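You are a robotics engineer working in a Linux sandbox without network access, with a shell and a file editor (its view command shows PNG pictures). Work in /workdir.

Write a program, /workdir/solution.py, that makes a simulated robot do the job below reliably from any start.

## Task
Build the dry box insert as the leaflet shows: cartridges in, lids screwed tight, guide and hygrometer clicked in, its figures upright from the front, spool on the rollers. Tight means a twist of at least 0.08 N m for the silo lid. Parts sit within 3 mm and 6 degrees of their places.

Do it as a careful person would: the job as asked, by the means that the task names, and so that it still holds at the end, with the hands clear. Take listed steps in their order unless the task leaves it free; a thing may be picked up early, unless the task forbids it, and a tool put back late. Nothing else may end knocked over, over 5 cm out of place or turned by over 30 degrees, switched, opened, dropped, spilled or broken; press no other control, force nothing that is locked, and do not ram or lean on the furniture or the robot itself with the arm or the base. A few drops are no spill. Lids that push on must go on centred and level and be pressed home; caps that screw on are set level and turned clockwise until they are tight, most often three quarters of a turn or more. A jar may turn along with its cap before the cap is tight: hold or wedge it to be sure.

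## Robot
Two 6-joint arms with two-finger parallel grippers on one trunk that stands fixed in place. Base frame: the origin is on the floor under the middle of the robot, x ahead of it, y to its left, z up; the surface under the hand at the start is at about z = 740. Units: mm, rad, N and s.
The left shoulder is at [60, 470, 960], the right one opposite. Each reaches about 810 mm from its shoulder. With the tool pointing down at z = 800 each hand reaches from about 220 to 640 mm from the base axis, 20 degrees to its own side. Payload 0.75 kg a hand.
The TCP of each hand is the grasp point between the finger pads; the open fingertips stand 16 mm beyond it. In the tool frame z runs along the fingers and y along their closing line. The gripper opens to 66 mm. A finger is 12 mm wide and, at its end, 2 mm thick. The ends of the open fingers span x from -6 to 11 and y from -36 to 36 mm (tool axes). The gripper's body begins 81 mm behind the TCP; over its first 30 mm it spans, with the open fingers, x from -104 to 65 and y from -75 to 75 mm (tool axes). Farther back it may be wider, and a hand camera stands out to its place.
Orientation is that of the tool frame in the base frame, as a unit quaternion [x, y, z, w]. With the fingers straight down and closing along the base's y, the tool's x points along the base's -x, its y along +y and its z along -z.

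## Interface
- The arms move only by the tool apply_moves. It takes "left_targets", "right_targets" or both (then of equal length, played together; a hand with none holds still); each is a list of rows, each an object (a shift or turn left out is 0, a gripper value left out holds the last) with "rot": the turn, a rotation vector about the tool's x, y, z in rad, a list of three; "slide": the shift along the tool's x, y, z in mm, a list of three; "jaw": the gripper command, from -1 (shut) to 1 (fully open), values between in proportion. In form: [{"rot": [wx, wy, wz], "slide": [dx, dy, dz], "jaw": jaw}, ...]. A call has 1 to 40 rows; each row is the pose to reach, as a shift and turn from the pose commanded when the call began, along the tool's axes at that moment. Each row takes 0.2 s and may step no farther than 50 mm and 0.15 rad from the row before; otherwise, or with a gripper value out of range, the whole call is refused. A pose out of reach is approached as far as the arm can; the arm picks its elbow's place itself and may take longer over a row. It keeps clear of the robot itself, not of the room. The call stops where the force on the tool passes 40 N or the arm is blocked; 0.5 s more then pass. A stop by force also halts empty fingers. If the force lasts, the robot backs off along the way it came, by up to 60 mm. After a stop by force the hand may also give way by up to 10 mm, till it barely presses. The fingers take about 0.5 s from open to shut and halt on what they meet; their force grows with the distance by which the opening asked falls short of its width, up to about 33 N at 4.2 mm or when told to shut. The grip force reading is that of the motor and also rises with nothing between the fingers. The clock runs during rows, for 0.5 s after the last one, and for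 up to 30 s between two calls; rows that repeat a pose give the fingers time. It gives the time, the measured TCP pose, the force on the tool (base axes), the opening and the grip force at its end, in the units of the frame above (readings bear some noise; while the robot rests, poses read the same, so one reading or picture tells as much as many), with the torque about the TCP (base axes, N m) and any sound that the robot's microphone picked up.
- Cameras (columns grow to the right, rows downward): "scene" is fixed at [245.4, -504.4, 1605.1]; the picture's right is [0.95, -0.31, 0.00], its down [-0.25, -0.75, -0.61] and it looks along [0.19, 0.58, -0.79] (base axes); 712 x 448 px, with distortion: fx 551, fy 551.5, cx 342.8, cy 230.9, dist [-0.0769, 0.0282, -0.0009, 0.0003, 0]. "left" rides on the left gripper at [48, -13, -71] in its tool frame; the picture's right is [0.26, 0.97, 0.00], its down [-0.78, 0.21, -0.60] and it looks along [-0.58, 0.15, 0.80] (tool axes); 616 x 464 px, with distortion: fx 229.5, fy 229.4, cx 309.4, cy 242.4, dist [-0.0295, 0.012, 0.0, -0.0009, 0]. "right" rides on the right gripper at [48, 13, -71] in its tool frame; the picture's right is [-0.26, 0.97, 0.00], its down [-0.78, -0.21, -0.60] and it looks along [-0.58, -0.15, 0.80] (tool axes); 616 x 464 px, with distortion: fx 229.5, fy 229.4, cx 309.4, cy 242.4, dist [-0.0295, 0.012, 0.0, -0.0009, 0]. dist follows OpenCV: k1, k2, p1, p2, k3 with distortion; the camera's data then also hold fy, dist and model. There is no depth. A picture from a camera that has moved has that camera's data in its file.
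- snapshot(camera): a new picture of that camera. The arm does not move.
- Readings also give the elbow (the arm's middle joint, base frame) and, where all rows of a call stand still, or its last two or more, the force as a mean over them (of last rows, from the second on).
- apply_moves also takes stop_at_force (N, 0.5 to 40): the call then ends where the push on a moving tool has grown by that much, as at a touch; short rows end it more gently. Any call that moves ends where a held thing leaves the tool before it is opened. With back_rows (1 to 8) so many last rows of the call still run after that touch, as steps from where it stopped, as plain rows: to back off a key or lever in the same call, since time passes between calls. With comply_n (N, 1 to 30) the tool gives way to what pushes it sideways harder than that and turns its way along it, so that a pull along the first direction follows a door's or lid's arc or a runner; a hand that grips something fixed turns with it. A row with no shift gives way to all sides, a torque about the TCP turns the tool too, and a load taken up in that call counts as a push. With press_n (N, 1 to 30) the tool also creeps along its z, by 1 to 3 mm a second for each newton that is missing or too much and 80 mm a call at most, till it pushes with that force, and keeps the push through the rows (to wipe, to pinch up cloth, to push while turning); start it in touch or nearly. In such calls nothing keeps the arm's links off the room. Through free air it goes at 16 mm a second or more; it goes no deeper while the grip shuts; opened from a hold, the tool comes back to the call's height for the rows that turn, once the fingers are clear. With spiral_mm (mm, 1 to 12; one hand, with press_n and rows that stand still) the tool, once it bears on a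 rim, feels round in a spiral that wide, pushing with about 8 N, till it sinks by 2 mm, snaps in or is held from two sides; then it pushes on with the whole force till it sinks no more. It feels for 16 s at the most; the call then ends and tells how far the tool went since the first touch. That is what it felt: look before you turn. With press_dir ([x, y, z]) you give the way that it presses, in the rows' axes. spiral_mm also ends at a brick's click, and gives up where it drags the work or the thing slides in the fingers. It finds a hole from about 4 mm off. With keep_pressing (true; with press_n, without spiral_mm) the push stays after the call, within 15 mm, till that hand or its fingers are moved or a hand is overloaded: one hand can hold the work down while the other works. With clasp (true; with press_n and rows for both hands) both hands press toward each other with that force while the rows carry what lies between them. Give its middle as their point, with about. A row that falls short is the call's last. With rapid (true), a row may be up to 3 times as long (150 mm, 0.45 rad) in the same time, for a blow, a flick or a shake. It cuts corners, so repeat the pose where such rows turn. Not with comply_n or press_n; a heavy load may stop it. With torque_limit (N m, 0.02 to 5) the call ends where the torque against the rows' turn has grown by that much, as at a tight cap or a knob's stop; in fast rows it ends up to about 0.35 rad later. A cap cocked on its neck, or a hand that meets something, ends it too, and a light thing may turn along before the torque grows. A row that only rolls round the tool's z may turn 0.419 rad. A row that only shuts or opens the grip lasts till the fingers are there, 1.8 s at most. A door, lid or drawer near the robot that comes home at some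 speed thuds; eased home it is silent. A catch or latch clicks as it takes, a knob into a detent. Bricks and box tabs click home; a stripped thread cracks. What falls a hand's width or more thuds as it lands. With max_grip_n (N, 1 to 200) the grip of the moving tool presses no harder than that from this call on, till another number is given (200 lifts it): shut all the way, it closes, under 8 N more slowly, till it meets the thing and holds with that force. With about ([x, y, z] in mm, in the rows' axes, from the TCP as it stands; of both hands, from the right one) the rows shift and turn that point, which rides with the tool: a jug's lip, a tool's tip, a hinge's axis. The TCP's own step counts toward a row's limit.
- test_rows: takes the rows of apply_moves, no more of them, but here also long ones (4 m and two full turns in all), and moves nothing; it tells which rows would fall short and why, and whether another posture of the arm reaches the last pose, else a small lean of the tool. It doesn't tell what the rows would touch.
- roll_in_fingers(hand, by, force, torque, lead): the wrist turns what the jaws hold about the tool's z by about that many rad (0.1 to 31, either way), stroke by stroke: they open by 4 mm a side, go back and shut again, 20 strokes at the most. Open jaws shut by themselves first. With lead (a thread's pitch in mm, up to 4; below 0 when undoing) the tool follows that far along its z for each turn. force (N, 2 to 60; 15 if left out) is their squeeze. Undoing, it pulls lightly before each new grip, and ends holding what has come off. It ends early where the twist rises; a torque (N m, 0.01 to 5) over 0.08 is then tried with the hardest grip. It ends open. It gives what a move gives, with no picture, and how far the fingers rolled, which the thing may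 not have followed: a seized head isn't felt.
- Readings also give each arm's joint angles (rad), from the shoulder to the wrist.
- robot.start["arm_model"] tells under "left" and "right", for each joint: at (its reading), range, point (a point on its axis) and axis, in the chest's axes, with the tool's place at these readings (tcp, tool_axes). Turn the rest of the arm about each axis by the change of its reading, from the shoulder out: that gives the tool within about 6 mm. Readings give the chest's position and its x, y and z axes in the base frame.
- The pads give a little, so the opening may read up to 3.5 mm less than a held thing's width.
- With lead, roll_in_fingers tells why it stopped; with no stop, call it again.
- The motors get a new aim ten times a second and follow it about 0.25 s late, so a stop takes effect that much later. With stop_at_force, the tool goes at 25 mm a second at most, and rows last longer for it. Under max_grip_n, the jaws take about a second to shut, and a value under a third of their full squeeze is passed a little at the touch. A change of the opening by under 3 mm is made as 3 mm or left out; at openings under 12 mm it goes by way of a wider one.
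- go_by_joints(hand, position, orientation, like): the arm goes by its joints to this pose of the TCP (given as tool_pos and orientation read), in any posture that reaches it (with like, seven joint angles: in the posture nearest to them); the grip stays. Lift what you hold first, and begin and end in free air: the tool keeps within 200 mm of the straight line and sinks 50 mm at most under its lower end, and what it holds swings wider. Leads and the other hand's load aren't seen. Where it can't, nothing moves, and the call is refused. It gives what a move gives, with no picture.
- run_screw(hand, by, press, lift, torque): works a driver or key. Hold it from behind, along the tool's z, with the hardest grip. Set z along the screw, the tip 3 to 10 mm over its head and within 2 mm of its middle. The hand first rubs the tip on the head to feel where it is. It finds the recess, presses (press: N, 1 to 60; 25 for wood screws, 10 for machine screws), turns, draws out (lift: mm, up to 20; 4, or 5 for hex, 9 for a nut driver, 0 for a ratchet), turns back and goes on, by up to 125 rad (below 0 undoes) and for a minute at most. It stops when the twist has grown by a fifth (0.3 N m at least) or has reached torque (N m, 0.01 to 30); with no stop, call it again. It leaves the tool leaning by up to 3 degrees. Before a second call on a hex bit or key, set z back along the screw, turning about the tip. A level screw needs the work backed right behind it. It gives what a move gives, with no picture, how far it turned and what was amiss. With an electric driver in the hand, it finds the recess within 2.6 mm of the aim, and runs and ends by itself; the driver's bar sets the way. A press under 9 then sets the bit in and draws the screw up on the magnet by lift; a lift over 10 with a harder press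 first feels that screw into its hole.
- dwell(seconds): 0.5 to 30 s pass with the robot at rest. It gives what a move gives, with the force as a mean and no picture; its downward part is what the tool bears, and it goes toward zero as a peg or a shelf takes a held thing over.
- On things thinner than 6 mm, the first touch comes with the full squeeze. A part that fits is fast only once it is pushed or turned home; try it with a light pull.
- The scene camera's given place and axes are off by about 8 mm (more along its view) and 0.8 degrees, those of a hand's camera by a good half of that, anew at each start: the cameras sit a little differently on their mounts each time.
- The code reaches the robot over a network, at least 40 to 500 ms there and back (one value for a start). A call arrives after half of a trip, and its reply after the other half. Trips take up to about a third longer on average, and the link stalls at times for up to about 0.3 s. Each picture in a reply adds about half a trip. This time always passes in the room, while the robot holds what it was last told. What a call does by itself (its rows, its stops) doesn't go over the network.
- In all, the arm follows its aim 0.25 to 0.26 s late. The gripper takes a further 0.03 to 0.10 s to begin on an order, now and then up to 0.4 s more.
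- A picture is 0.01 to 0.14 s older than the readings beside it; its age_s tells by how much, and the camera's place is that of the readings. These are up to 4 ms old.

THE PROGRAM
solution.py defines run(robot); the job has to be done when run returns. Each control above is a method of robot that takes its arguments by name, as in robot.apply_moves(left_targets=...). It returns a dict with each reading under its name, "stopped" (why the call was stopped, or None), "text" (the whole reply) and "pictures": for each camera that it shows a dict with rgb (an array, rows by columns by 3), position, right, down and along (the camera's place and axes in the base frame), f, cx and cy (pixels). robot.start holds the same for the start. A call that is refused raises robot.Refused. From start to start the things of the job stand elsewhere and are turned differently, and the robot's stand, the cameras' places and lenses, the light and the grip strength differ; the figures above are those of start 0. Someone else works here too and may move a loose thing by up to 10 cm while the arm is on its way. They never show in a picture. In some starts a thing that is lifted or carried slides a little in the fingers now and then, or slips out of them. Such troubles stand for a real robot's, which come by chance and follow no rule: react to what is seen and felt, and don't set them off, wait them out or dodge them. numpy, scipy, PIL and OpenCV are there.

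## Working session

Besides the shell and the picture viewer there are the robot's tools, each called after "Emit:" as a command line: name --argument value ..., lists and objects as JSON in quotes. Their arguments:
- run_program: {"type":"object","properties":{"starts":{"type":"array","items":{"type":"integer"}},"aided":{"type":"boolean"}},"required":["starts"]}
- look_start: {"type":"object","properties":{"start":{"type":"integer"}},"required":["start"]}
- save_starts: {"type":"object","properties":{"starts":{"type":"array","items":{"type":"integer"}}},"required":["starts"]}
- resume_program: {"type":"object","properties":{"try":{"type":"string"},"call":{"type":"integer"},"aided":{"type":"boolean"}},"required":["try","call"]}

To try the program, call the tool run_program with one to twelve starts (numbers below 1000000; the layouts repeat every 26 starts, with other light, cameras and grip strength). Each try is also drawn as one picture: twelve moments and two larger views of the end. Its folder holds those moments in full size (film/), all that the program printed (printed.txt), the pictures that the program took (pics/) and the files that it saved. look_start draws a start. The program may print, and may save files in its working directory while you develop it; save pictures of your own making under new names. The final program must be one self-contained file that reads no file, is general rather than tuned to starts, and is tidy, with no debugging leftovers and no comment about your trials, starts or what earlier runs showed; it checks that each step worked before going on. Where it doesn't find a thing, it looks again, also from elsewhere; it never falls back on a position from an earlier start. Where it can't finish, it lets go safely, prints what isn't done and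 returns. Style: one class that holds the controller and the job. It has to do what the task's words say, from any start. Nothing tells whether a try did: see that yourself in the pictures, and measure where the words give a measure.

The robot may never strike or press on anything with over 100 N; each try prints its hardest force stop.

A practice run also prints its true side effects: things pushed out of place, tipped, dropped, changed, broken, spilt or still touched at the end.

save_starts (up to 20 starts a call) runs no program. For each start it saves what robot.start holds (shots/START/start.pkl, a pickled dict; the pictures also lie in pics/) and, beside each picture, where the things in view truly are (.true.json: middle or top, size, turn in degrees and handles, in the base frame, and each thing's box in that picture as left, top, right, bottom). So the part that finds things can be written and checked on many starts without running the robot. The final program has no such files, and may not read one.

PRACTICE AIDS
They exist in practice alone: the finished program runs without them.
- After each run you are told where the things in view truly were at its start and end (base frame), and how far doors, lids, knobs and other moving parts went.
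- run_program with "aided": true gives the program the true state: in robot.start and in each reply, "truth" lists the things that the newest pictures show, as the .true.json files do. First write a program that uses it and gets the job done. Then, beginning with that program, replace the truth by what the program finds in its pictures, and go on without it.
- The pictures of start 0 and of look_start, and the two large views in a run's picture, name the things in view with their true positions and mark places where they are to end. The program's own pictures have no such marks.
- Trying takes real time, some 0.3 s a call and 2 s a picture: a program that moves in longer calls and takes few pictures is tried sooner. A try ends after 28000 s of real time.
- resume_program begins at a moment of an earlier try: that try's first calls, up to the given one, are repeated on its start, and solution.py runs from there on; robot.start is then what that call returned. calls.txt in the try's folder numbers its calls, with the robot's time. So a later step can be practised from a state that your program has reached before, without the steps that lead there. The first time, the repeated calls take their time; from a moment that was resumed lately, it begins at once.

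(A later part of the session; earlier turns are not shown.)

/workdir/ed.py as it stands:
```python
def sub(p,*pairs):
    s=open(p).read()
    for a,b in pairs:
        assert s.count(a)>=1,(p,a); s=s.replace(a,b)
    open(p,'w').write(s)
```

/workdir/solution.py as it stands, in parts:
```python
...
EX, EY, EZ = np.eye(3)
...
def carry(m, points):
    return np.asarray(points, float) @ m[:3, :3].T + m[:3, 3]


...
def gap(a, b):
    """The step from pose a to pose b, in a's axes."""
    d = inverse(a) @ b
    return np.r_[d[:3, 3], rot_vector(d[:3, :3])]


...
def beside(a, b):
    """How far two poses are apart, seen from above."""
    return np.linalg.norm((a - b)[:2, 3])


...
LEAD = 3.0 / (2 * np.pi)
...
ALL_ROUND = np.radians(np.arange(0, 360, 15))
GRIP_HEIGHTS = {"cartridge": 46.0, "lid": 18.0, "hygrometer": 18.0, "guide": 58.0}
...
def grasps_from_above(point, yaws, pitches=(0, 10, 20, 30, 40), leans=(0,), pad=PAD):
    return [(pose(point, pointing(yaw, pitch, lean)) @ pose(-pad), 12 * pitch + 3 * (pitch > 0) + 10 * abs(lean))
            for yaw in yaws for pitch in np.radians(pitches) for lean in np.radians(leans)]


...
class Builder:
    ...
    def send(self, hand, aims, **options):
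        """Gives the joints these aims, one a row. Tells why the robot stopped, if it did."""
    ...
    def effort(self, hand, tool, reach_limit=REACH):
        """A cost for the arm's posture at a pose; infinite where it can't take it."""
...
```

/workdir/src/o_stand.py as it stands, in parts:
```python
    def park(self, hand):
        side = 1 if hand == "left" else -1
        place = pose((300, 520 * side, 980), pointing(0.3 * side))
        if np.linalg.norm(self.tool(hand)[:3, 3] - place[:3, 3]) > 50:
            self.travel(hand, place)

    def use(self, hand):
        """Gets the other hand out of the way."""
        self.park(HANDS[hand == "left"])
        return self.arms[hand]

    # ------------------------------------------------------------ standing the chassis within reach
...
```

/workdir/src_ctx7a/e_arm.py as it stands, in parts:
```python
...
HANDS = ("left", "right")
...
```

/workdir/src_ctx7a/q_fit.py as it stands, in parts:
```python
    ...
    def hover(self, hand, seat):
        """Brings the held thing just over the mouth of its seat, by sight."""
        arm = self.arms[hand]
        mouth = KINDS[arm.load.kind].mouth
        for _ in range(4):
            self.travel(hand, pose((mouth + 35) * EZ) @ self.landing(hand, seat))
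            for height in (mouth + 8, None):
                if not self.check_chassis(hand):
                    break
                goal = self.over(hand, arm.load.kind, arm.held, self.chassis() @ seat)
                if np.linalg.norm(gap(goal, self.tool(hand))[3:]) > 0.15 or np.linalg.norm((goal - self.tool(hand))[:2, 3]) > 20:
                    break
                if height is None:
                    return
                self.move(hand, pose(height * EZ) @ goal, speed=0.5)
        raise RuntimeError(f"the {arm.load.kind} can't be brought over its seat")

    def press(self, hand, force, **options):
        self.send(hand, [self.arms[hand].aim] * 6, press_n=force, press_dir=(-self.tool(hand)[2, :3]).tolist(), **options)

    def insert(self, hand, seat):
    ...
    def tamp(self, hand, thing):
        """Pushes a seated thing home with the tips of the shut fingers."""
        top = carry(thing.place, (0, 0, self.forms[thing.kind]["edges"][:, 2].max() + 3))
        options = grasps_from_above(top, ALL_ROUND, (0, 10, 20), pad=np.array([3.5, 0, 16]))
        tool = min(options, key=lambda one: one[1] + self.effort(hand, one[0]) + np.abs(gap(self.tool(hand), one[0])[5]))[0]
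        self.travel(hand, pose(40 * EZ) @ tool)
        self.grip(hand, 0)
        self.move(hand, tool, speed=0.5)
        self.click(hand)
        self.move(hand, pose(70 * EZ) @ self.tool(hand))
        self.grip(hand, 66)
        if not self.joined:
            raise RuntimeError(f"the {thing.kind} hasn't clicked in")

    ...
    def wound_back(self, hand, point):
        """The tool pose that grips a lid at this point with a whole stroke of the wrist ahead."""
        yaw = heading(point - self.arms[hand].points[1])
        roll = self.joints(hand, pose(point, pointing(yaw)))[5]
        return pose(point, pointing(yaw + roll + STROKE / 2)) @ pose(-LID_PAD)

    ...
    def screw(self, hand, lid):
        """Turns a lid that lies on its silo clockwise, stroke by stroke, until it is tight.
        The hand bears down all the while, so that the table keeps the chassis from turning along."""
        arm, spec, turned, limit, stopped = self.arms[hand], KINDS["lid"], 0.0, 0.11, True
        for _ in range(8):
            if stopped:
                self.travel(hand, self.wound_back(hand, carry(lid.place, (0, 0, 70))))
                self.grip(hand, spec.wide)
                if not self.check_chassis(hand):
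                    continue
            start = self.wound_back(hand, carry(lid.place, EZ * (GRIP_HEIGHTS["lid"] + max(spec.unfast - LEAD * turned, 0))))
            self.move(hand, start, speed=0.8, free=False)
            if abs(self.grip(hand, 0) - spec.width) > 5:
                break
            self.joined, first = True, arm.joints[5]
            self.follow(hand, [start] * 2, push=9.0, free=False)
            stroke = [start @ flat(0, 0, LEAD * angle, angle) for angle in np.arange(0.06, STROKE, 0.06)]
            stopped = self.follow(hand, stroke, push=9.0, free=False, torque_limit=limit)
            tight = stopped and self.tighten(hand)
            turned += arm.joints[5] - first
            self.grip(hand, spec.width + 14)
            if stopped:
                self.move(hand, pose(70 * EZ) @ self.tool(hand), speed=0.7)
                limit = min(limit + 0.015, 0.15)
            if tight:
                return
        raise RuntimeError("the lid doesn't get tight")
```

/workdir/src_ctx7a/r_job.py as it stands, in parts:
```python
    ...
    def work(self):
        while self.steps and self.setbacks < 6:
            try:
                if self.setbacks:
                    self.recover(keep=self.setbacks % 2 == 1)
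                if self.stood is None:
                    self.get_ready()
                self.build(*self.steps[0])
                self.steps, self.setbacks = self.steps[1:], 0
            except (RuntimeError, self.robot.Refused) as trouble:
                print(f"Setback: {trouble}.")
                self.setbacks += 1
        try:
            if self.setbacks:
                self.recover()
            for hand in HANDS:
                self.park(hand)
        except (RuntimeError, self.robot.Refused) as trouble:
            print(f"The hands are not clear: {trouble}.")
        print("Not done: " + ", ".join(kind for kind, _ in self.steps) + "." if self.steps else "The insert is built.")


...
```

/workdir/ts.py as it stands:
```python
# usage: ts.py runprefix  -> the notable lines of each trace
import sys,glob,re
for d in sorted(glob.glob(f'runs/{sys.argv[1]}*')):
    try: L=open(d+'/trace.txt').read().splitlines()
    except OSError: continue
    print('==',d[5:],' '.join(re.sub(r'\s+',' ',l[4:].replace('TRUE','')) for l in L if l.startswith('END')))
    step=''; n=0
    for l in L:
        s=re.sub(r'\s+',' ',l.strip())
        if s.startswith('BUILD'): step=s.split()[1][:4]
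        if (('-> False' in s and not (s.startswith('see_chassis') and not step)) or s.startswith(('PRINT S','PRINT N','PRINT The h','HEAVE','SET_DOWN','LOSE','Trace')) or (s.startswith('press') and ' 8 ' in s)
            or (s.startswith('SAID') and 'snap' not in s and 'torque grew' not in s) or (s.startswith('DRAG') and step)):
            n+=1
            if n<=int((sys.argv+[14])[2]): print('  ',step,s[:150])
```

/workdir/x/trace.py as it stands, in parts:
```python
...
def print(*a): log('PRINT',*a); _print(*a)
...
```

Emit:
run_program --starts '[104,105,107,108,109,110,114,119,120,124,126,127]' --aided true

```text
start 104: the program ran to its end; ended at 728 s after 330 calls; force stops 0; side effects: none; picture: runs/030_start104/film.png
truly, at the start (base frame, mm): insert chassis middle [383.0, -19.0, 762.0], turned 171.0 degrees; spool roller middle [487.0, 314.0, 760.0], turned -3.0 degrees; spool roller middle [487.0, 246.0, 759.0], turned 135.0 degrees; desiccant cartridge middle [605.0, -23.0, 767.0], turned 155.0 degrees; desiccant cartridge middle [373.0, -190.0, 767.0], turned -77.0 degrees; sample spool middle [617.0, 385.0, 815.0], turned -112.0 degrees; silo lid middle [506.0, -173.0, 754.0], turned -112.0 degrees; silo lid middle [622.0, -282.0, 754.0], turned -86.0 degrees; hygrometer middle [653.0, -200.0, 750.0], turned -33.0 degrees; filament guide middle [490.0, 366.0, 785.0], turned -93.0 degrees; roller rest middle [487.0, 308.0, 750.0], turned -93.0 degrees
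truly, at the end (base frame, mm): insert chassis middle [331.0, -36.0, 762.0], turned -41.0 degrees; spool roller middle [332.0, -1.0, 762.0], turned -131.0 degrees; spool roller middle [393.0, -54.0, 762.0], turned 49.0 degrees; sample spool middle [363.0, -27.0, 832.0], turned 139.0 degrees; silo lid middle [287.0, 37.0, 790.0], turned 23.0 degrees; silo lid middle [437.0, -92.0, 790.0], turned -90.0 degrees; hygrometer middle [318.0, -79.0, 755.0], turned -40.0 degrees; filament guide middle [252.0, 68.0, 786.0], turned -41.0 degrees; roller rest middle [487.0, 309.0, 750.0], turned -94.0 degrees; spool chock middle [617.0, 385.0, 752.0], turned -112.0 degrees
The insert is built.

start 105: the program ran to its end; ended at 695 s after 310 calls; force stops 0; side effects: none; picture: runs/030_start105/film.png
truly, at the start (base frame, mm): insert chassis middle [468.0, -37.0, 762.0], turned 22.0 degrees; spool roller middle [516.0, 236.0, 760.0], turned 26.0 degrees; spool roller middle [540.0, 186.0, 760.0], turned 26.0 degrees; desiccant cartridge middle [500.0, -205.0, 767.0], turned -91.0 degrees; desiccant cartridge middle [525.0, -304.0, 767.0], turned -123.0 degrees; sample spool middle [673.0, 336.0, 815.0], turned -94.0 degrees; silo lid middle [561.0, -199.0, 754.0], turned 100.0 degrees; silo lid middle [600.0, -334.0, 754.0], turned 61.0 degrees; hygrometer middle [715.0, -229.0, 750.0], turned -83.0 degrees; filament guide middle [494.0, 283.0, 785.0], turned -64.0 degrees; roller rest middle [519.0, 230.0, 750.0], turned -64.0 degrees
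truly, at the end (base frame, mm): insert chassis middle [347.0, -39.0, 762.0], turned -26.0 degrees; spool roller middle [339.0, -5.0, 762.0], turned -116.0 degrees; spool roller middle [412.0, -41.0, 762.0], turned -116.0 degrees; sample spool middle [375.0, -24.0, 832.0], turned 154.0 degrees; silo lid middle [464.0, -67.0, 790.0], turned 9.0 degrees; silo lid middle [286.0, 21.0, 790.0], turned -133.0 degrees; filament guide middle [244.0, 42.0, 786.0], turned -26.0 degrees; roller rest middle [516.0, 235.0, 750.0], turned -64.0 degrees
The insert is built.

start 107: the program ran to its end; ended at 698 s after 354 calls; force stops 0; side effects: none; picture: runs/030_start107/film.png
truly, at the start (base frame, mm): insert chassis middle [574.0, 6.0, 762.0], turned 169.0 degrees; spool roller middle [500.0, 255.0, 760.0], turned 37.0 degrees; spool roller middle [533.0, 211.0, 760.0], turned 37.0 degrees; desiccant cartridge middle [558.0, -142.0, 767.0], turned -92.0 degrees; desiccant cartridge middle [359.0, -201.0, 767.0], turned -112.0 degrees; sample spool middle [696.0, 248.0, 815.0], turned -69.0 degrees; silo lid middle [601.0, -218.0, 754.0], turned -27.0 degrees; silo lid middle [631.0, -335.0, 754.0], turned -129.0 degrees; hygrometer middle [686.0, -188.0, 750.0], turned -55.0 degrees; filament guide middle [468.0, 296.0, 785.0], turned -53.0 degrees; roller rest middle [503.0, 250.0, 750.0], turned -53.0 degrees
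truly, at the end (base frame, mm): insert chassis middle [333.0, -46.0, 762.0], turned -40.0 degrees; sample spool middle [365.0, -38.0, 832.0], turned 140.0 degrees; silo lid middle [441.0, -101.0, 790.0], turned -26.0 degrees; roller rest middle [501.0, 254.0, 750.0], turned -53.0 degrees
The insert is built.

start 108: the program ran to its end; ended at 696 s after 330 calls; force stops 0; side effects: none; picture: runs/030_start108/film.png
truly, at the start (base frame, mm): insert chassis middle [445.0, 104.0, 762.0], turned -159.0 degrees; spool roller middle [376.0, 341.0, 760.0], turned 31.0 degrees; spool roller middle [405.0, 294.0, 760.0], turned 31.0 degrees; desiccant cartridge middle [582.0, -75.0, 767.0], turned 34.0 degrees; desiccant cartridge middle [468.0, -124.0, 767.0], turned -85.0 degrees; sample spool middle [710.0, 365.0, 815.0], turned -109.0 degrees; silo lid middle [564.0, -137.0, 754.0], turned -90.0 degrees; silo lid middle [467.0, -194.0, 754.0], turned -92.0 degrees; hygrometer middle [635.0, -202.0, 750.0], turned -20.0 degrees; filament guide middle [349.0, 386.0, 785.0], turned -59.0 degrees; roller rest middle [379.0, 336.0, 750.0], turned -59.0 degrees; spool chock middle [710.0, 365.0, 752.0], turned -109.0 degrees
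truly, at the end (base frame, mm): insert chassis middle [329.0, -11.0, 762.0], turned -41.0 degrees; spool roller middle [330.0, 24.0, 762.0], turned -131.0 degrees; spool roller middle [391.0, -29.0, 762.0], turned -131.0 degrees; sample spool middle [361.0, -2.0, 832.0], turned 139.0 degrees; silo lid middle [435.0, -67.0, 790.0], turned -92.0 degrees; silo lid middle [285.0, 62.0, 790.0], turned 12.0 degrees; hygrometer middle [316.0, -54.0, 755.0], turned -40.0 degrees; filament guide middle [250.0, 93.0, 786.0], turned -40.0 degrees; roller rest middle [378.0, 339.0, 750.0], turned -59.0 degrees
The insert is built.

start 109: the program ran to its end; ended at 668 s after 350 calls; force stops 0; side effects: none; picture: runs/030_start109/film.png
truly, at the start (base frame, mm): insert chassis middle [466.0, -110.0, 762.0], turned 170.0 degrees; spool roller middle [439.0, 241.0, 760.0], turned -34.0 degrees; spool roller middle [409.0, 195.0, 760.0], turned -34.0 degrees; desiccant cartridge middle [490.0, -238.0, 767.0], turned -98.0 degrees; desiccant cartridge middle [490.0, -319.0, 767.0], turned -75.0 degrees; sample spool middle [610.0, 145.0, 815.0], turned -113.0 degrees; silo lid middle [581.0, -256.0, 754.0], turned -113.0 degrees; silo lid middle [667.0, -356.0, 754.0], turned -68.0 degrees; hygrometer middle [673.0, -259.0, 750.0], turned 163.0 degrees; filament guide middle [468.0, 284.0, 785.0], turned -124.0 degrees; roller rest middle [436.0, 236.0, 750.0], turned -124.0 degrees; spool chock middle [610.0, 145.0, 752.0], turned -113.0 degrees
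truly, at the end (base frame, mm): insert chassis middle [353.0, -32.0, 762.0], turned -37.0 degrees; spool roller middle [352.0, 3.0, 762.0], turned -127.0 degrees; spool roller middle [417.0, -46.0, 762.0], turned -127.0 degrees; sample spool middle [384.0, -23.0, 832.0], turned 143.0 degrees; silo lid middle [305.0, 37.0, 790.0], turned 28.0 degrees; silo lid middle [464.0, -81.0, 790.0], turned -45.0 degrees; filament guide middle [267.0, 66.0, 786.0], turned 144.0 degrees; roller rest middle [436.0, 237.0, 750.0], turned -123.0 degrees
The insert is built.

start 110: the program ran to its end; ended at 588 s after 302 calls; force stops 0; side effects: none; picture: runs/030_start110/film.png
truly, at the start (base frame, mm): insert chassis middle [488.0, 6.0, 762.0], turned -129.0 degrees; spool roller middle [556.0, 322.0, 760.0], turned 24.0 degrees; spool roller middle [579.0, 272.0, 760.0], turned 24.0 degrees; desiccant cartridge middle [450.0, -218.0, 767.0], turned -89.0 degrees; desiccant cartridge middle [506.0, -298.0, 767.0], turned -88.0 degrees; sample spool middle [717.0, 240.0, 815.0], turned -83.0 degrees; silo lid middle [533.0, -194.0, 754.0], turned -62.0 degrees; silo lid middle [583.0, -292.0, 754.0], turned -80.0 degrees; hygrometer middle [688.0, -233.0, 750.0], turned -79.0 degrees; filament guide middle [535.0, 370.0, 785.0], turned -66.0 degrees; roller rest middle [559.0, 317.0, 750.0], turned -66.0 degrees
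truly, at the end (base frame, mm): insert chassis middle [335.0, -32.0, 762.0], turned -37.0 degrees; spool roller middle [333.0, 3.0, 762.0], turned -127.0 degrees; spool roller middle [398.0, -45.0, 762.0], turned 53.0 degrees; sample spool middle [366.0, -21.0, 832.0], turned 143.0 degrees; silo lid middle [445.0, -81.0, 790.0], turned -151.0 degrees; silo lid middle [287.0, 39.0, 790.0], turned 71.0 degrees; filament guide middle [249.0, 67.0, 786.0], turned -37.0 degrees; roller rest middle [558.0, 318.0, 750.0], turned -66.0 degrees
The insert is built.

start 114: the program ran to its end; ended at 721 s after 351 calls; force stops 0; side effects: none; picture: runs/030_start114/film.png
truly, at the start (base frame, mm): insert chassis middle [528.0, -32.0, 762.0], turned -8.0 degrees; spool roller middle [411.0, 173.0, 760.0], turned 17.0 degrees; spool roller middle [440.0, 123.0, 760.0], turned 19.0 degrees; desiccant cartridge middle [489.0, -287.0, 767.0], turned -117.0 degrees; desiccant cartridge middle [415.0, -302.0, 767.0], turned -111.0 degrees; sample spool middle [624.0, 230.0, 815.0], turned -123.0 degrees; silo lid middle [638.0, -314.0, 754.0], turned -102.0 degrees; silo lid middle [691.0, -391.0, 754.0], turned -62.0 degrees; hygrometer middle [599.0, -235.0, 750.0], turned -61.0 degrees; filament guide middle [396.0, 223.0, 785.0], turned -73.0 degrees; roller rest middle [412.0, 168.0, 750.0], turned -73.0 degrees
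truly, at the end (base frame, mm): insert chassis middle [338.0, -31.0, 762.0], turned -38.0 degrees; spool roller middle [338.0, 4.0, 762.0], turned -128.0 degrees; spool roller middle [401.0, -46.0, 762.0], turned -128.0 degrees; sample spool middle [370.0, -21.0, 832.0], turned 142.0 degrees; silo lid middle [291.0, 40.0, 790.0], turned 152.0 degrees; silo lid middle [447.0, -82.0, 790.0], turned -32.0 degrees; filament guide middle [254.0, 69.0, 786.0], turned -37.0 degrees; roller rest middle [411.0, 171.0, 750.0], turned -73.0 degrees
The insert is built.

start 119: the program ran to its end; ended at 656 s after 298 calls; force stops 0; side effects: none; picture: runs/030_start119/film.png
truly, at the start (base frame, mm): insert chassis middle [536.0, -36.0, 762.0], turned 166.0 degrees; spool roller middle [400.0, 296.0, 760.0], turned 3.0 degrees; spool roller middle [409.0, 210.0, 757.0], turned 142.0 degrees; desiccant cartridge middle [435.0, -222.0, 767.0], turned -54.0 degrees; desiccant cartridge middle [494.0, -204.0, 767.0], turned 97.0 degrees; sample spool middle [617.0, 326.0, 815.0], turned -56.0 degrees; silo lid middle [580.0, -198.0, 754.0], turned -87.0 degrees; silo lid middle [553.0, -336.0, 754.0], turned -92.0 degrees; hygrometer middle [679.0, -243.0, 750.0], turned -89.0 degrees; filament guide middle [397.0, 348.0, 785.0], turned -87.0 degrees; roller rest middle [400.0, 291.0, 750.0], turned -87.0 degrees
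truly, at the end (base frame, mm): insert chassis middle [345.0, -37.0, 762.0], turned -35.0 degrees; sample spool middle [376.0, -25.0, 832.0], turned 145.0 degrees; silo lid middle [457.0, -82.0, 790.0], turned -177.0 degrees; roller rest middle [399.0, 291.0, 750.0], turned -87.0 degrees; spool chock middle [615.0, 325.0, 752.0], turned -56.0 degrees
The insert is built.

start 120: the program ran to its end; ended at 600 s after 318 calls; force stops 0; side effects: none; picture: runs/030_start120/film.png
truly, at the start (base frame, mm): insert chassis middle [527.0, -140.0, 762.0], turned 180.0 degrees; spool roller middle [350.0, 160.0, 760.0], turned 40.0 degrees; spool roller middle [385.0, 118.0, 760.0], turned 40.0 degrees; desiccant cartridge middle [417.0, -249.0, 767.0], turned -74.0 degrees; desiccant cartridge middle [470.0, -264.0, 767.0], turned -71.0 degrees; sample spool middle [698.0, 121.0, 815.0], turned -118.0 degrees; silo lid middle [547.0, -261.0, 754.0], turned -95.0 degrees; silo lid middle [482.0, -349.0, 754.0], turned -153.0 degrees; hygrometer middle [695.0, -266.0, 750.0], turned -74.0 degrees; filament guide middle [317.0, 200.0, 785.0], turned -50.0 degrees; roller rest middle [354.0, 156.0, 750.0], turned -50.0 degrees
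truly, at the end (base frame, mm): insert chassis middle [340.0, -48.0, 762.0], turned -33.0 degrees; spool roller middle [336.0, -14.0, 762.0], turned -123.0 degrees; spool roller middle [404.0, -58.0, 762.0], turned 57.0 degrees; sample spool middle [371.0, -35.0, 832.0], turned 147.0 degrees; silo lid middle [453.0, -90.0, 790.0], turned -170.0 degrees; silo lid middle [287.0, 18.0, 790.0], turned 12.0 degrees; filament guide middle [248.0, 44.0, 786.0], turned -33.0 degrees; roller rest middle [353.0, 157.0, 750.0], turned -50.0 degrees
The insert is built.

start 124: the program ran to its end; ended at 679 s after 305 calls; force stops 0; side effects: none; picture: runs/030_start124/film.png
truly, at the start (base frame, mm): insert chassis middle [531.0, -55.0, 762.0], turned -16.0 degrees; spool roller middle [440.0, 318.0, 760.0], turned 36.0 degrees; spool roller middle [472.0, 273.0, 760.0], turned 36.0 degrees; desiccant cartridge middle [449.0, -213.0, 767.0], turned -72.0 degrees; desiccant cartridge middle [451.0, -274.0, 767.0], turned -83.0 degrees; sample spool middle [626.0, 330.0, 815.0], turned -74.0 degrees; silo lid middle [579.0, -220.0, 754.0], turned -69.0 degrees; silo lid middle [567.0, -297.0, 754.0], turned -56.0 degrees; hygrometer middle [668.0, -241.0, 750.0], turned -47.0 degrees; filament guide middle [409.0, 360.0, 785.0], turned -54.0 degrees; roller rest middle [443.0, 313.0, 750.0], turned -54.0 degrees; spool chock middle [626.0, 330.0, 752.0], turned -74.0 degrees
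truly, at the end (base frame, mm): insert chassis middle [342.0, -38.0, 762.0], turned -30.0 degrees; spool roller middle [336.0, -4.0, 762.0], turned -120.0 degrees; spool roller middle [407.0, -44.0, 762.0], turned -120.0 degrees; sample spool middle [372.0, -23.0, 832.0], turned 150.0 degrees; silo lid middle [457.0, -73.0, 790.0], turned -165.0 degrees; silo lid middle [286.0, 25.0, 790.0], turned 99.0 degrees; filament guide middle [245.0, 49.0, 786.0], turned -30.0 degrees; roller rest middle [440.0, 316.0, 750.0], turned -54.0 degrees; spool chock middle [624.0, 330.0, 752.0], turned -74.0 degrees
The insert is built.

start 126: the program ran to its end; ended at 672 s after 319 calls; force stops 0; side effects: none; picture: runs/030_start126/film.png
truly, at the start (base frame, mm): insert chassis middle [404.0, -72.0, 762.0], turned -99.0 degrees; spool roller middle [462.0, 193.0, 760.0], turned 12.0 degrees; spool roller middle [473.0, 139.0, 760.0], turned 12.0 degrees; desiccant cartridge middle [542.0, -210.0, 767.0], turned -107.0 degrees; desiccant cartridge middle [378.0, -295.0, 767.0], turned -67.0 degrees; sample spool middle [597.0, 77.0, 815.0], turned -116.0 degrees; silo lid middle [454.0, -297.0, 754.0], turned -73.0 degrees; silo lid middle [600.0, -332.0, 754.0], turned -128.0 degrees; hygrometer middle [617.0, -203.0, 750.0], turned -50.0 degrees; filament guide middle [451.0, 244.0, 785.0], turned -78.0 degrees; roller rest middle [463.0, 188.0, 750.0], turned -78.0 degrees; spool chock middle [597.0, 77.0, 752.0], turned -116.0 degrees
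truly, at the end (base frame, mm): insert chassis middle [332.0, -27.0, 762.0], turned -41.0 degrees; spool roller middle [333.0, 8.0, 762.0], turned -131.0 degrees; spool roller middle [395.0, -45.0, 762.0], turned -131.0 degrees; sample spool middle [364.0, -18.0, 832.0], turned 139.0 degrees; silo lid middle [289.0, 46.0, 790.0], turned 61.0 degrees; silo lid middle [439.0, -83.0, 790.0], turned 157.0 degrees; filament guide middle [253.0, 76.0, 786.0], turned -40.0 degrees; roller rest middle [462.0, 189.0, 750.0], turned -79.0 degrees
The insert is built.

start 127: the program ran to its end; ended at 623 s after 318 calls; force stops 0; side effects: none; picture: runs/030_start127/film.png
truly, at the start (base frame, mm): insert chassis middle [538.0, 52.0, 762.0], turned -179.0 degrees; spool roller middle [471.0, 323.0, 760.0], turned -6.0 degrees; spool roller middle [465.0, 269.0, 760.0], turned -6.0 degrees; desiccant cartridge middle [527.0, -93.0, 767.0], turned -108.0 degrees; desiccant cartridge middle [346.0, -156.0, 767.0], turned -163.0 degrees; sample spool middle [599.0, 284.0, 815.0], turned -118.0 degrees; silo lid middle [528.0, -172.0, 754.0], turned 89.0 degrees; silo lid middle [527.0, -318.0, 754.0], turned 98.0 degrees; hygrometer middle [665.0, -243.0, 750.0], turned -51.0 degrees; filament guide middle [477.0, 375.0, 785.0], turned -96.0 degrees; roller rest middle [470.0, 318.0, 750.0], turned -96.0 degrees; spool chock middle [599.0, 284.0, 752.0], turned -118.0 degrees
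truly, at the end (base frame, mm): insert chassis middle [341.0, -25.0, 762.0], turned -36.0 degrees; spool roller middle [339.0, 10.0, 762.0], turned 54.0 degrees; spool roller middle [404.0, -38.0, 762.0], turned 54.0 degrees; sample spool middle [372.0, -14.0, 832.0], turned 144.0 degrees; silo lid middle [292.0, 45.0, 790.0], turned -132.0 degrees; silo lid middle [452.0, -72.0, 790.0], turned 16.0 degrees; hygrometer middle [332.0, -69.0, 755.0], turned -36.0 degrees; filament guide middle [254.0, 72.0, 786.0], turned 144.0 degrees; roller rest middle [470.0, 319.0, 750.0], turned -96.0 degrees; spool chock middle [598.0, 285.0, 752.0], turned -118.0 degrees
The insert is built.
```

```bash
cd /workdir && python3 ts.py 030 9 | cut -c1-260; python3 - <<'E'
from ed import sub
sub('src/n_find.py',('''        self.park(HANDS[hand == "left"])
        return self.arms[hand]
''','''        self.park(HANDS[hand == "left"])
''')) if 'return self.arms[hand]' in open('src/n_find.py').read() else print('not in n_find')
E
grep -n -A4 "def use" src/*.py
```

```text
== 030_start104 roller [-40.7 0.1 22. ] y-90 t20 [40.1 0.1 22. ] y90 t8 cartridge  lid [-99.6 -0.8 36. ] y64 t0 [98.2 0.3 36. ] y-49 t0 hygrometer [ -0.1 -68. 5. ] y1 t0 guide [-146.4 -0.3 5. ] y0 t0 spool [-0.3 0.8 92. ] y90 t90
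   lid SET_DOWN right #184 t413
   lid SAID the right tool went since the first touch: [-3.3, 0.2, -5.7] | stopped in row 6 (right hand): it sank and bears again, or is held from two sides;
   lid press right 8 -> None [97. -2. 38.] F[ 1. 0. 10.]
   guid see v75 guide@[493. 374. 743.] -> False 0.43/20 TRUTH [490.0, 367.0, 785.0] tilt 0
   guid LOSE left guide@[493. 374. 743.] #268 t620
   guid lose -> False
   guid pick -> False open 39.7 pitch 10
== 030_start105 roller [-40.6 0.1 22. ] y-90 t21 [40.8 -0.3 22. ] y-90 t8 cartridge  lid [98.9 -0.9 36. ] y35 t0 [-99.6 0.2 36. ] y-107 t0 hygrometer [ -0.6 -68.3 5. ] y1 t0 guide [-146.6 0.7 5. ] y0 t0 spool [ 0.1 -1.2 92. ] y90 t90
   lid SAID the right tool went since the first touch: [-2.8, -0.1, -6.6]
   lid press right 8 -> None [-100. -1. 38.] F[-1. -0. 10.]
   lid SAID right hand out of reach, approached as far as the arm can: row 1 (row 1: the arm can't take that pose from this posture; short by 0.0 mm and 0.05
   lid see_chassis v57 -> False 0.33/46 [0. 0. 0.]
   guid lower left [-146. 0. 5.] 3 -> False [ 0.1 -0.6 9.2] F[-2. 6. 17.]
   guid SAID the left tool went since the first touch: [-0.7, 0.7, -8.3] | stopped in row 6 (left hand): it sank and bears again, or is held from two sides; t
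   guid press left 8 -> None [-146. 0. 6.] F[-1. 2. 9.]
== 030_start107 roller [-40.2 0.5 22. ] y-90 t22 [40.7 0.5 22. ] y-90 t23 cartridge  lid [99.6 0.3 36. ] y14 t0 [-98.5 -0.1 36. ] y146 t0 hygrometer [ 0.6 -68.4 5. ] y-0 t0 guide [-145.3 -0.3 5. ] y-0 t0 spool [ 0.9 -0.3 92. ] y90 t90
   lid SET_DOWN right #149 t275
   lid see_chassis v59 -> False 0.30/134 [0. 0. 0.]
   lid SET_DOWN right #208 t413
   lid SAID the right tool went since the first touch: [-1.1, -4.7, -7.8]
   lid press right 8 -> None [99. -5. 36.] F[ 1. -0. 10.]
== 030_start108 roller [-40.7 0.1 22. ] y-90 t21 [40.1 0.1 22. ] y-90 t8 cartridge  lid [98.2 0.3 36. ] y-51 t0 [-99.6 -0.8 36. ] y53 t0 hygrometer [ -0.1 -68. 5. ] y1 t0 guide [-146.4 -0.3 5. ] y1 t0 spool [-0.3 0.8 92. ] y90 t90
   cart lower right [99. 0. 5.] 33 -> False [ 1.1 0.8 37.6] F[-0. -1. 6.]
   cart SAID the right tool went since the first touch: [-0.7, -0.4, -34.1] | stopped in row 6 (right hand): it sank and bears again, or is held from two side
   cart press right 8 -> None [98. 1. 8.] F[-1. -1. 6.]
   lid SAID the right tool went since the first touch: [-2.0, -1.7, -4.9] | stopped in row 6 (right hand): it sank and bears again, or is held from two sides
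   lid press right 8 -> None [-99. -1. 39.] F[ 1. -0. 10.]
   lid SET_DOWN right #188 t404
   lid SAID the right tool went since the first touch: [-0.9, -1.9, -5.5] | stopped in row 6 (right hand): it sank and bears again, or is held from two sides
   lid press right 8 -> None [99. -1. 39.] F[-1. 1. 10.]
   guid lower left [-146. 0. 5.] 5 -> False [ 0.3 -0.7 11. ] F[-2. 6. 15.]
== 030_start109 roller [-40.4 0.4 22. ] y-90 t22 [41. 0.3 22. ] y-90 t23 cartridge  lid [-98.4 -0.8 36. ] y65 t0 [99.6 0.7 36. ] y-8 t0 hygrometer [ -0. -68.2 5. ] y-0 t0 guide [-146.2 -0.5 5. ] y-179 t0 spool [ 0.8 -1.2 92. ] y90 t90
   cart see v40 cartridge@[ 488. -318. 741.] -> False 0.00/0 TRUTH [462.0, -252.0, 767.0] tilt 0
   cart LOSE right cartridge@[ 488. -318. 741.] #114 t205
   cart lose -> False
   cart pick -> False open 52.2 pitch 0
   lid tighten -> False roll -1.59 F[-1. -2. 8.]
   lid SET_DOWN right #201 t380
   lid SAID the right tool went since the first touch: [-1.1, -4.9, -6.6]
   lid press right 8 -> None [101. -5. 37.] F[ 0. -1. 10.]
   spoo DRAG right [ 40. -34. 30.] 32 .. #297 t589
== 030_start110 roller [-41.2 -0.3 22. ] y-90 t23 [39.6 0.5 22. ] y90 t22 cartridge  lid [98.8 0.1 36. ] y-114 t0 [-99.6 0.8 36. ] y108 t0 hygrometer [ -0.6 -67.4 5. ] y2 t0 guide [-146.8 0.3 5. ] y-0 t0 spool [-0.4 0.4 92. ] y90 t90
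    see v9 guide@[510. 367. 744.] 10 -> False 0.49/48 TRUTH [535.0, 370.0, 785.0] tilt 0
== 030_start114 roller [-40. 0.6 22. ] y-90 t22 [40.4 -0. 22. ] y-90 t23 cartridge  lid [-99.2 0. 36. ] y-170 t0 [98.8 -0.1 36. ] y6 t0 hygrometer [ -0.1 -68.4 5. ] y0 t0 guide [-146.3 0.1 5. ] y1 t0 spool [ 0.6 0.6 92. ] y90 t90
   lid SET_DOWN right #142 t278
   lid SET_DOWN right #198 t430
   lid lower right [99. 0. 36.] 4.50 -> False [1.8 1.3 9.2] F[-0. 0. 8.]
   lid SAID the right tool went since the first touch: [-3.4, -5.7, -5.0] | stopped in row 6 (right hand): it sank and bears again, or is held from two sides
   lid press right 8 -> None [100. -5. 40.] F[0. 1. 9.]
   lid tighten -> False roll -2.11 F[ 2. 2. 12.]
== 030_start119 roller [-40.5 -0.9 22. ] y-90 t23 [40. -0.7 22. ] y90 t68 cartridge  lid [99.1 0.4 36. ] y-142 t0 [-99.3 -0.6 36. ] y94 t0 hygrometer [ 0.2 -67.6 5. ] y0 t0 guide [-146.1 -1.6 5. ] y0 t0 spool [ 0. 0.6 92. ] y90 t90
== 030_start120 roller [-40.4 -0.7 22. ] y-90 t22 [40.6 -0.5 22. ] y90 t23 cartridge  lid [99.1 -0.7 36. ] y-137 t0 [-98.9 -0.5 36. ] y45 t0 hygrometer [ 0.1 -68.6 5. ] y-0 t0 guide [-145.8 0.1 5. ] y-0 t0 spool [ 0.4 0.8 92. ] y90 t90
   spoo HEAVE left #286 t543
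== 030_start124 roller [-40.7 -0.6 22. ] y-90 t21 [40.8 0.3 22. ] y-90 t7 cartridge  lid [98.6 0.2 36. ] y-135 t0 [-98.5 -0.4 36. ] y129 t0 hygrometer [ 0.5 -68. 5. ] y-0 t0 guide [-146. -0.2 5. ] y-0 t0 spool [-0. 1. 92.] y90 t90
   lid see v46 lid@[ 563. -305. 740.] -> False 0.00/0 TRUTH [492.0, -275.0, 754.0] tilt 0
   lid LOSE right lid@[ 563. -305. 740.] #132 t273
   lid lose -> False
   lid pick -> False open 66.1 pitch 0
   lid SAID right hand out of reach, approached as far as the arm can: row 1 (row 1: the arm can't take that pose from this posture; short by 0.0 mm and 0.05
   lid SAID the right tool went since the first touch: [2.4, -2.1, -5.7]
   lid press right 8 -> None [100. 1. 37.] F[ 1. -0. 10.]
   lid SAID right hand out of reach, approached as far as the arm can: row 1 (row 1: the arm can't take that pose from this posture; short by 0.0 mm and 0.07
== 030_start126 roller [-40.7 0.1 22. ] y-90 t22 [40.9 0.7 22. ] y-90 t8 cartridge  lid [-98.8 -0.1 36. ] y102 t0 [99. 0.9 36. ] y-162 t0 hygrometer [ 0.7 -67.3 5. ] y0 t0 guide [-145.7 -1.1 5. ] y1 t0 spool [-0.3 0.8 92. ] y90 t90
   lid tighten -> False roll -1.01 F[ 4. 5. -0.]
   guid lower left [-146. 0. 5.] 5 -> False [-0.1 -1.7 10.8] F[-0. 2. 14.]
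   guid press left 8 -> None [-146. -2. 5.] F[-0. 2. 10.]
== 030_start127 roller [-40.7 0.1 22. ] y90 t24 [40.1 -0.5 22. ] y90 t23 cartridge  lid [-99.3 0.8 36. ] y-96 t0 [98.9 0.2 36. ] y52 t0 hygrometer [ 0.1 -67.9 5. ] y0 t0 guide [-145.9 0.3 5. ] y180 t0 spool [ 0.1 0.1 92. ] y90 t90
   spoo DRAG right [ 40. -34. 30.] 32 .. #265 t537
not in n_find
src/o_stand.py:8:    def use(self, hand):
src/o_stand.py-9-        """Gets the other hand out of the way."""
src/o_stand.py-10-        self.park(HANDS[hand == "left"])
src/o_stand.py-11-        return self.arms[hand]
src/o_stand.py-12-
```

```bash
cd /workdir && python3 - <<'E'
from ed import sub
sub('src/o_stand.py',('''        self.park(HANDS[hand == "left"])
        return self.arms[hand]
''','''        self.park(HANDS[hand == "left"])
'''))
sub('src/q_fit.py',('or np.linalg.norm((goal - self.tool(hand))[:2, 3]) > 20:','or beside(goal, self.tool(hand)) > 20:'),
('''        self.send(hand, [self.arms[hand].aim] * 6, press_n=force, press_dir=(-self.tool(hand)[2, :3]).tolist(), **options)
''','''        down = -self.tool(hand)[2, :3]
        self.send(hand, [self.arms[hand].aim] * 6, press_n=force, press_dir=down.tolist(), **options)
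'''),
('''        options = grasps_from_above(top, ALL_ROUND, (0, 10, 20), pad=np.array([3.5, 0, 16]))
        tool = min(options, key=lambda one: one[1] + self.effort(hand, one[0]) + np.abs(gap(self.tool(hand), one[0])[5]))[0]
''','''        options = [(cost + self.effort(hand, tool) + abs(gap(self.tool(hand), tool)[5]), tool)
                   for tool, cost in grasps_from_above(top, ALL_ROUND, (0, 10, 20), pad=np.array([3.5, 0, 16]))]
        tool = min(options, key=lambda one: one[0])[1]
'''),
('''            start = self.wound_back(hand, carry(lid.place, EZ * (GRIP_HEIGHTS["lid"] + max(spec.unfast - LEAD * turned, 0))))
''','''            height = GRIP_HEIGHTS["lid"] + max(spec.unfast - LEAD * turned, 0)
            start = self.wound_back(hand, carry(lid.place, height * EZ))
'''))
sub('src/r_job.py',('except (RuntimeError, self.robot.Refused)','except (RuntimeError, ValueError, self.robot.Refused)'))
E
python3 build.py; python3 t_lint.py; cp solution.py solution_clean_a.py; python3 build.py x/trace.py; cp -r src src_ctx8a; python3 t_bias.py 030 | head -12; grep -B3 -A3 "out of reach" runs/030_start124/trace.txt | cut -c1-220 | head -30
```

```text
1836 lines
unused def run
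unused def __init__
1936 lines
hygrometer 12 ok 10  cols: vision err(fwd,left,z) hover off(out,left) end off(out,left) pitch tilt
   ok mean [-0.18 -0.02 -0.12  0.48 -0.12  0.14 -0.09 22.    0.2 ] sd [ 0.59  0.46  0.55  0.76  0.64  0.6   0.36 10.59  0.4 ]
   bad mean [-0.84 -0.28 -0.11  0.13 -0.22  1.48 -0.65 34.94  0.  ] sd [0.27 0.34 0.41 1.   0.27 0.34 0.62 4.91 0.  ]
lid 24 ok 16  cols: vision err(fwd,left,z) hover off(out,left) end off(out,left) pitch tilt
   ok mean [ 0.45  0.07 -0.01 -0.16  0.32 -0.01 -0.24  0.76  0.75] sd [0.79 0.68 0.42 1.45 0.84 1.07 0.51 0.44 0.75]
   bad mean [-0.29  0.38  0.07  0.32  0.17 -0.08 -0.24  1.18  1.  ] sd [1.08 1.09 0.41 0.56 0.57 0.69 0.7  0.27 0.  ]
guide 12 ok 9  cols: vision err(fwd,left,z) hover off(out,left) end off(out,left) pitch tilt
   ok mean [ 0.52  0.05  0.06 -1.17 -0.21 -0.    0.05 11.02  1.  ] sd [0.56 0.61 0.43 1.26 0.67 0.38 0.37 0.33 0.  ]
   bad mean [ 0.37 -0.11  0.17 -0.56  0.03  0.89 -0.21 10.66  0.67] sd [0.63 0.46 0.59 1.61 0.45 0.44 0.46 0.65 0.47]
cartridge 24 ok 22  cols: vision err(fwd,left,z) hover off(out,left) end off(out,left) pitch tilt
   ok mean [ 0.04 -0.16 -0.02  0.06  0.06 -0.09  0.02  3.    0.23] sd [0.58 0.47 0.8  0.81 0.71 0.58 0.35 8.43 0.42]
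   bad mean [ 0.55 -0.22  0.22 -0.61 -1.15  0.39 -0.49 10.65  0.5 ] sd [0.1  0.18 0.77 0.38 0.17 0.95 0.22 9.87 0.5 ]
   twist right -> 0.15  
   twist right -> 0.37  
  tighten  -> True  roll 1.69 F[ 0. -1. 12.]
  SAID right hand out of reach, approached as far as the arm can: row 1 (row 1: the arm can't take that pose from this posture; short by 0.0 mm and 0.052 rad)
  FAR right [-3.5 -6.5 -7. ] at [286.  20. 867.]
 SITS right lid@[290.  22. 776.] [-99.   0.  36.] 0  #174 t396
  see_chassis v55 -> True 0.70/363 [-0.7 -3.5  0.8]
--
   twist right -> 0.15  
   twist right -> 0.29  
  tighten  -> True  roll 1.76 F[ 1. -0. 14.]
  SAID right hand out of reach, approached as far as the arm can: row 1 (row 1: the arm can't take that pose from this posture; short by 0.0 mm and 0.07 rad)
  FAR right [-6.2 -5.7 -6.6] at [458. -79. 866.]
 SITS right lid@[460. -78. 776.] [99.  0. 36.] 0  #217 t528
  see_chassis v63 -> True 0.74/216 [-1.6 -1.9 -0.9]
```

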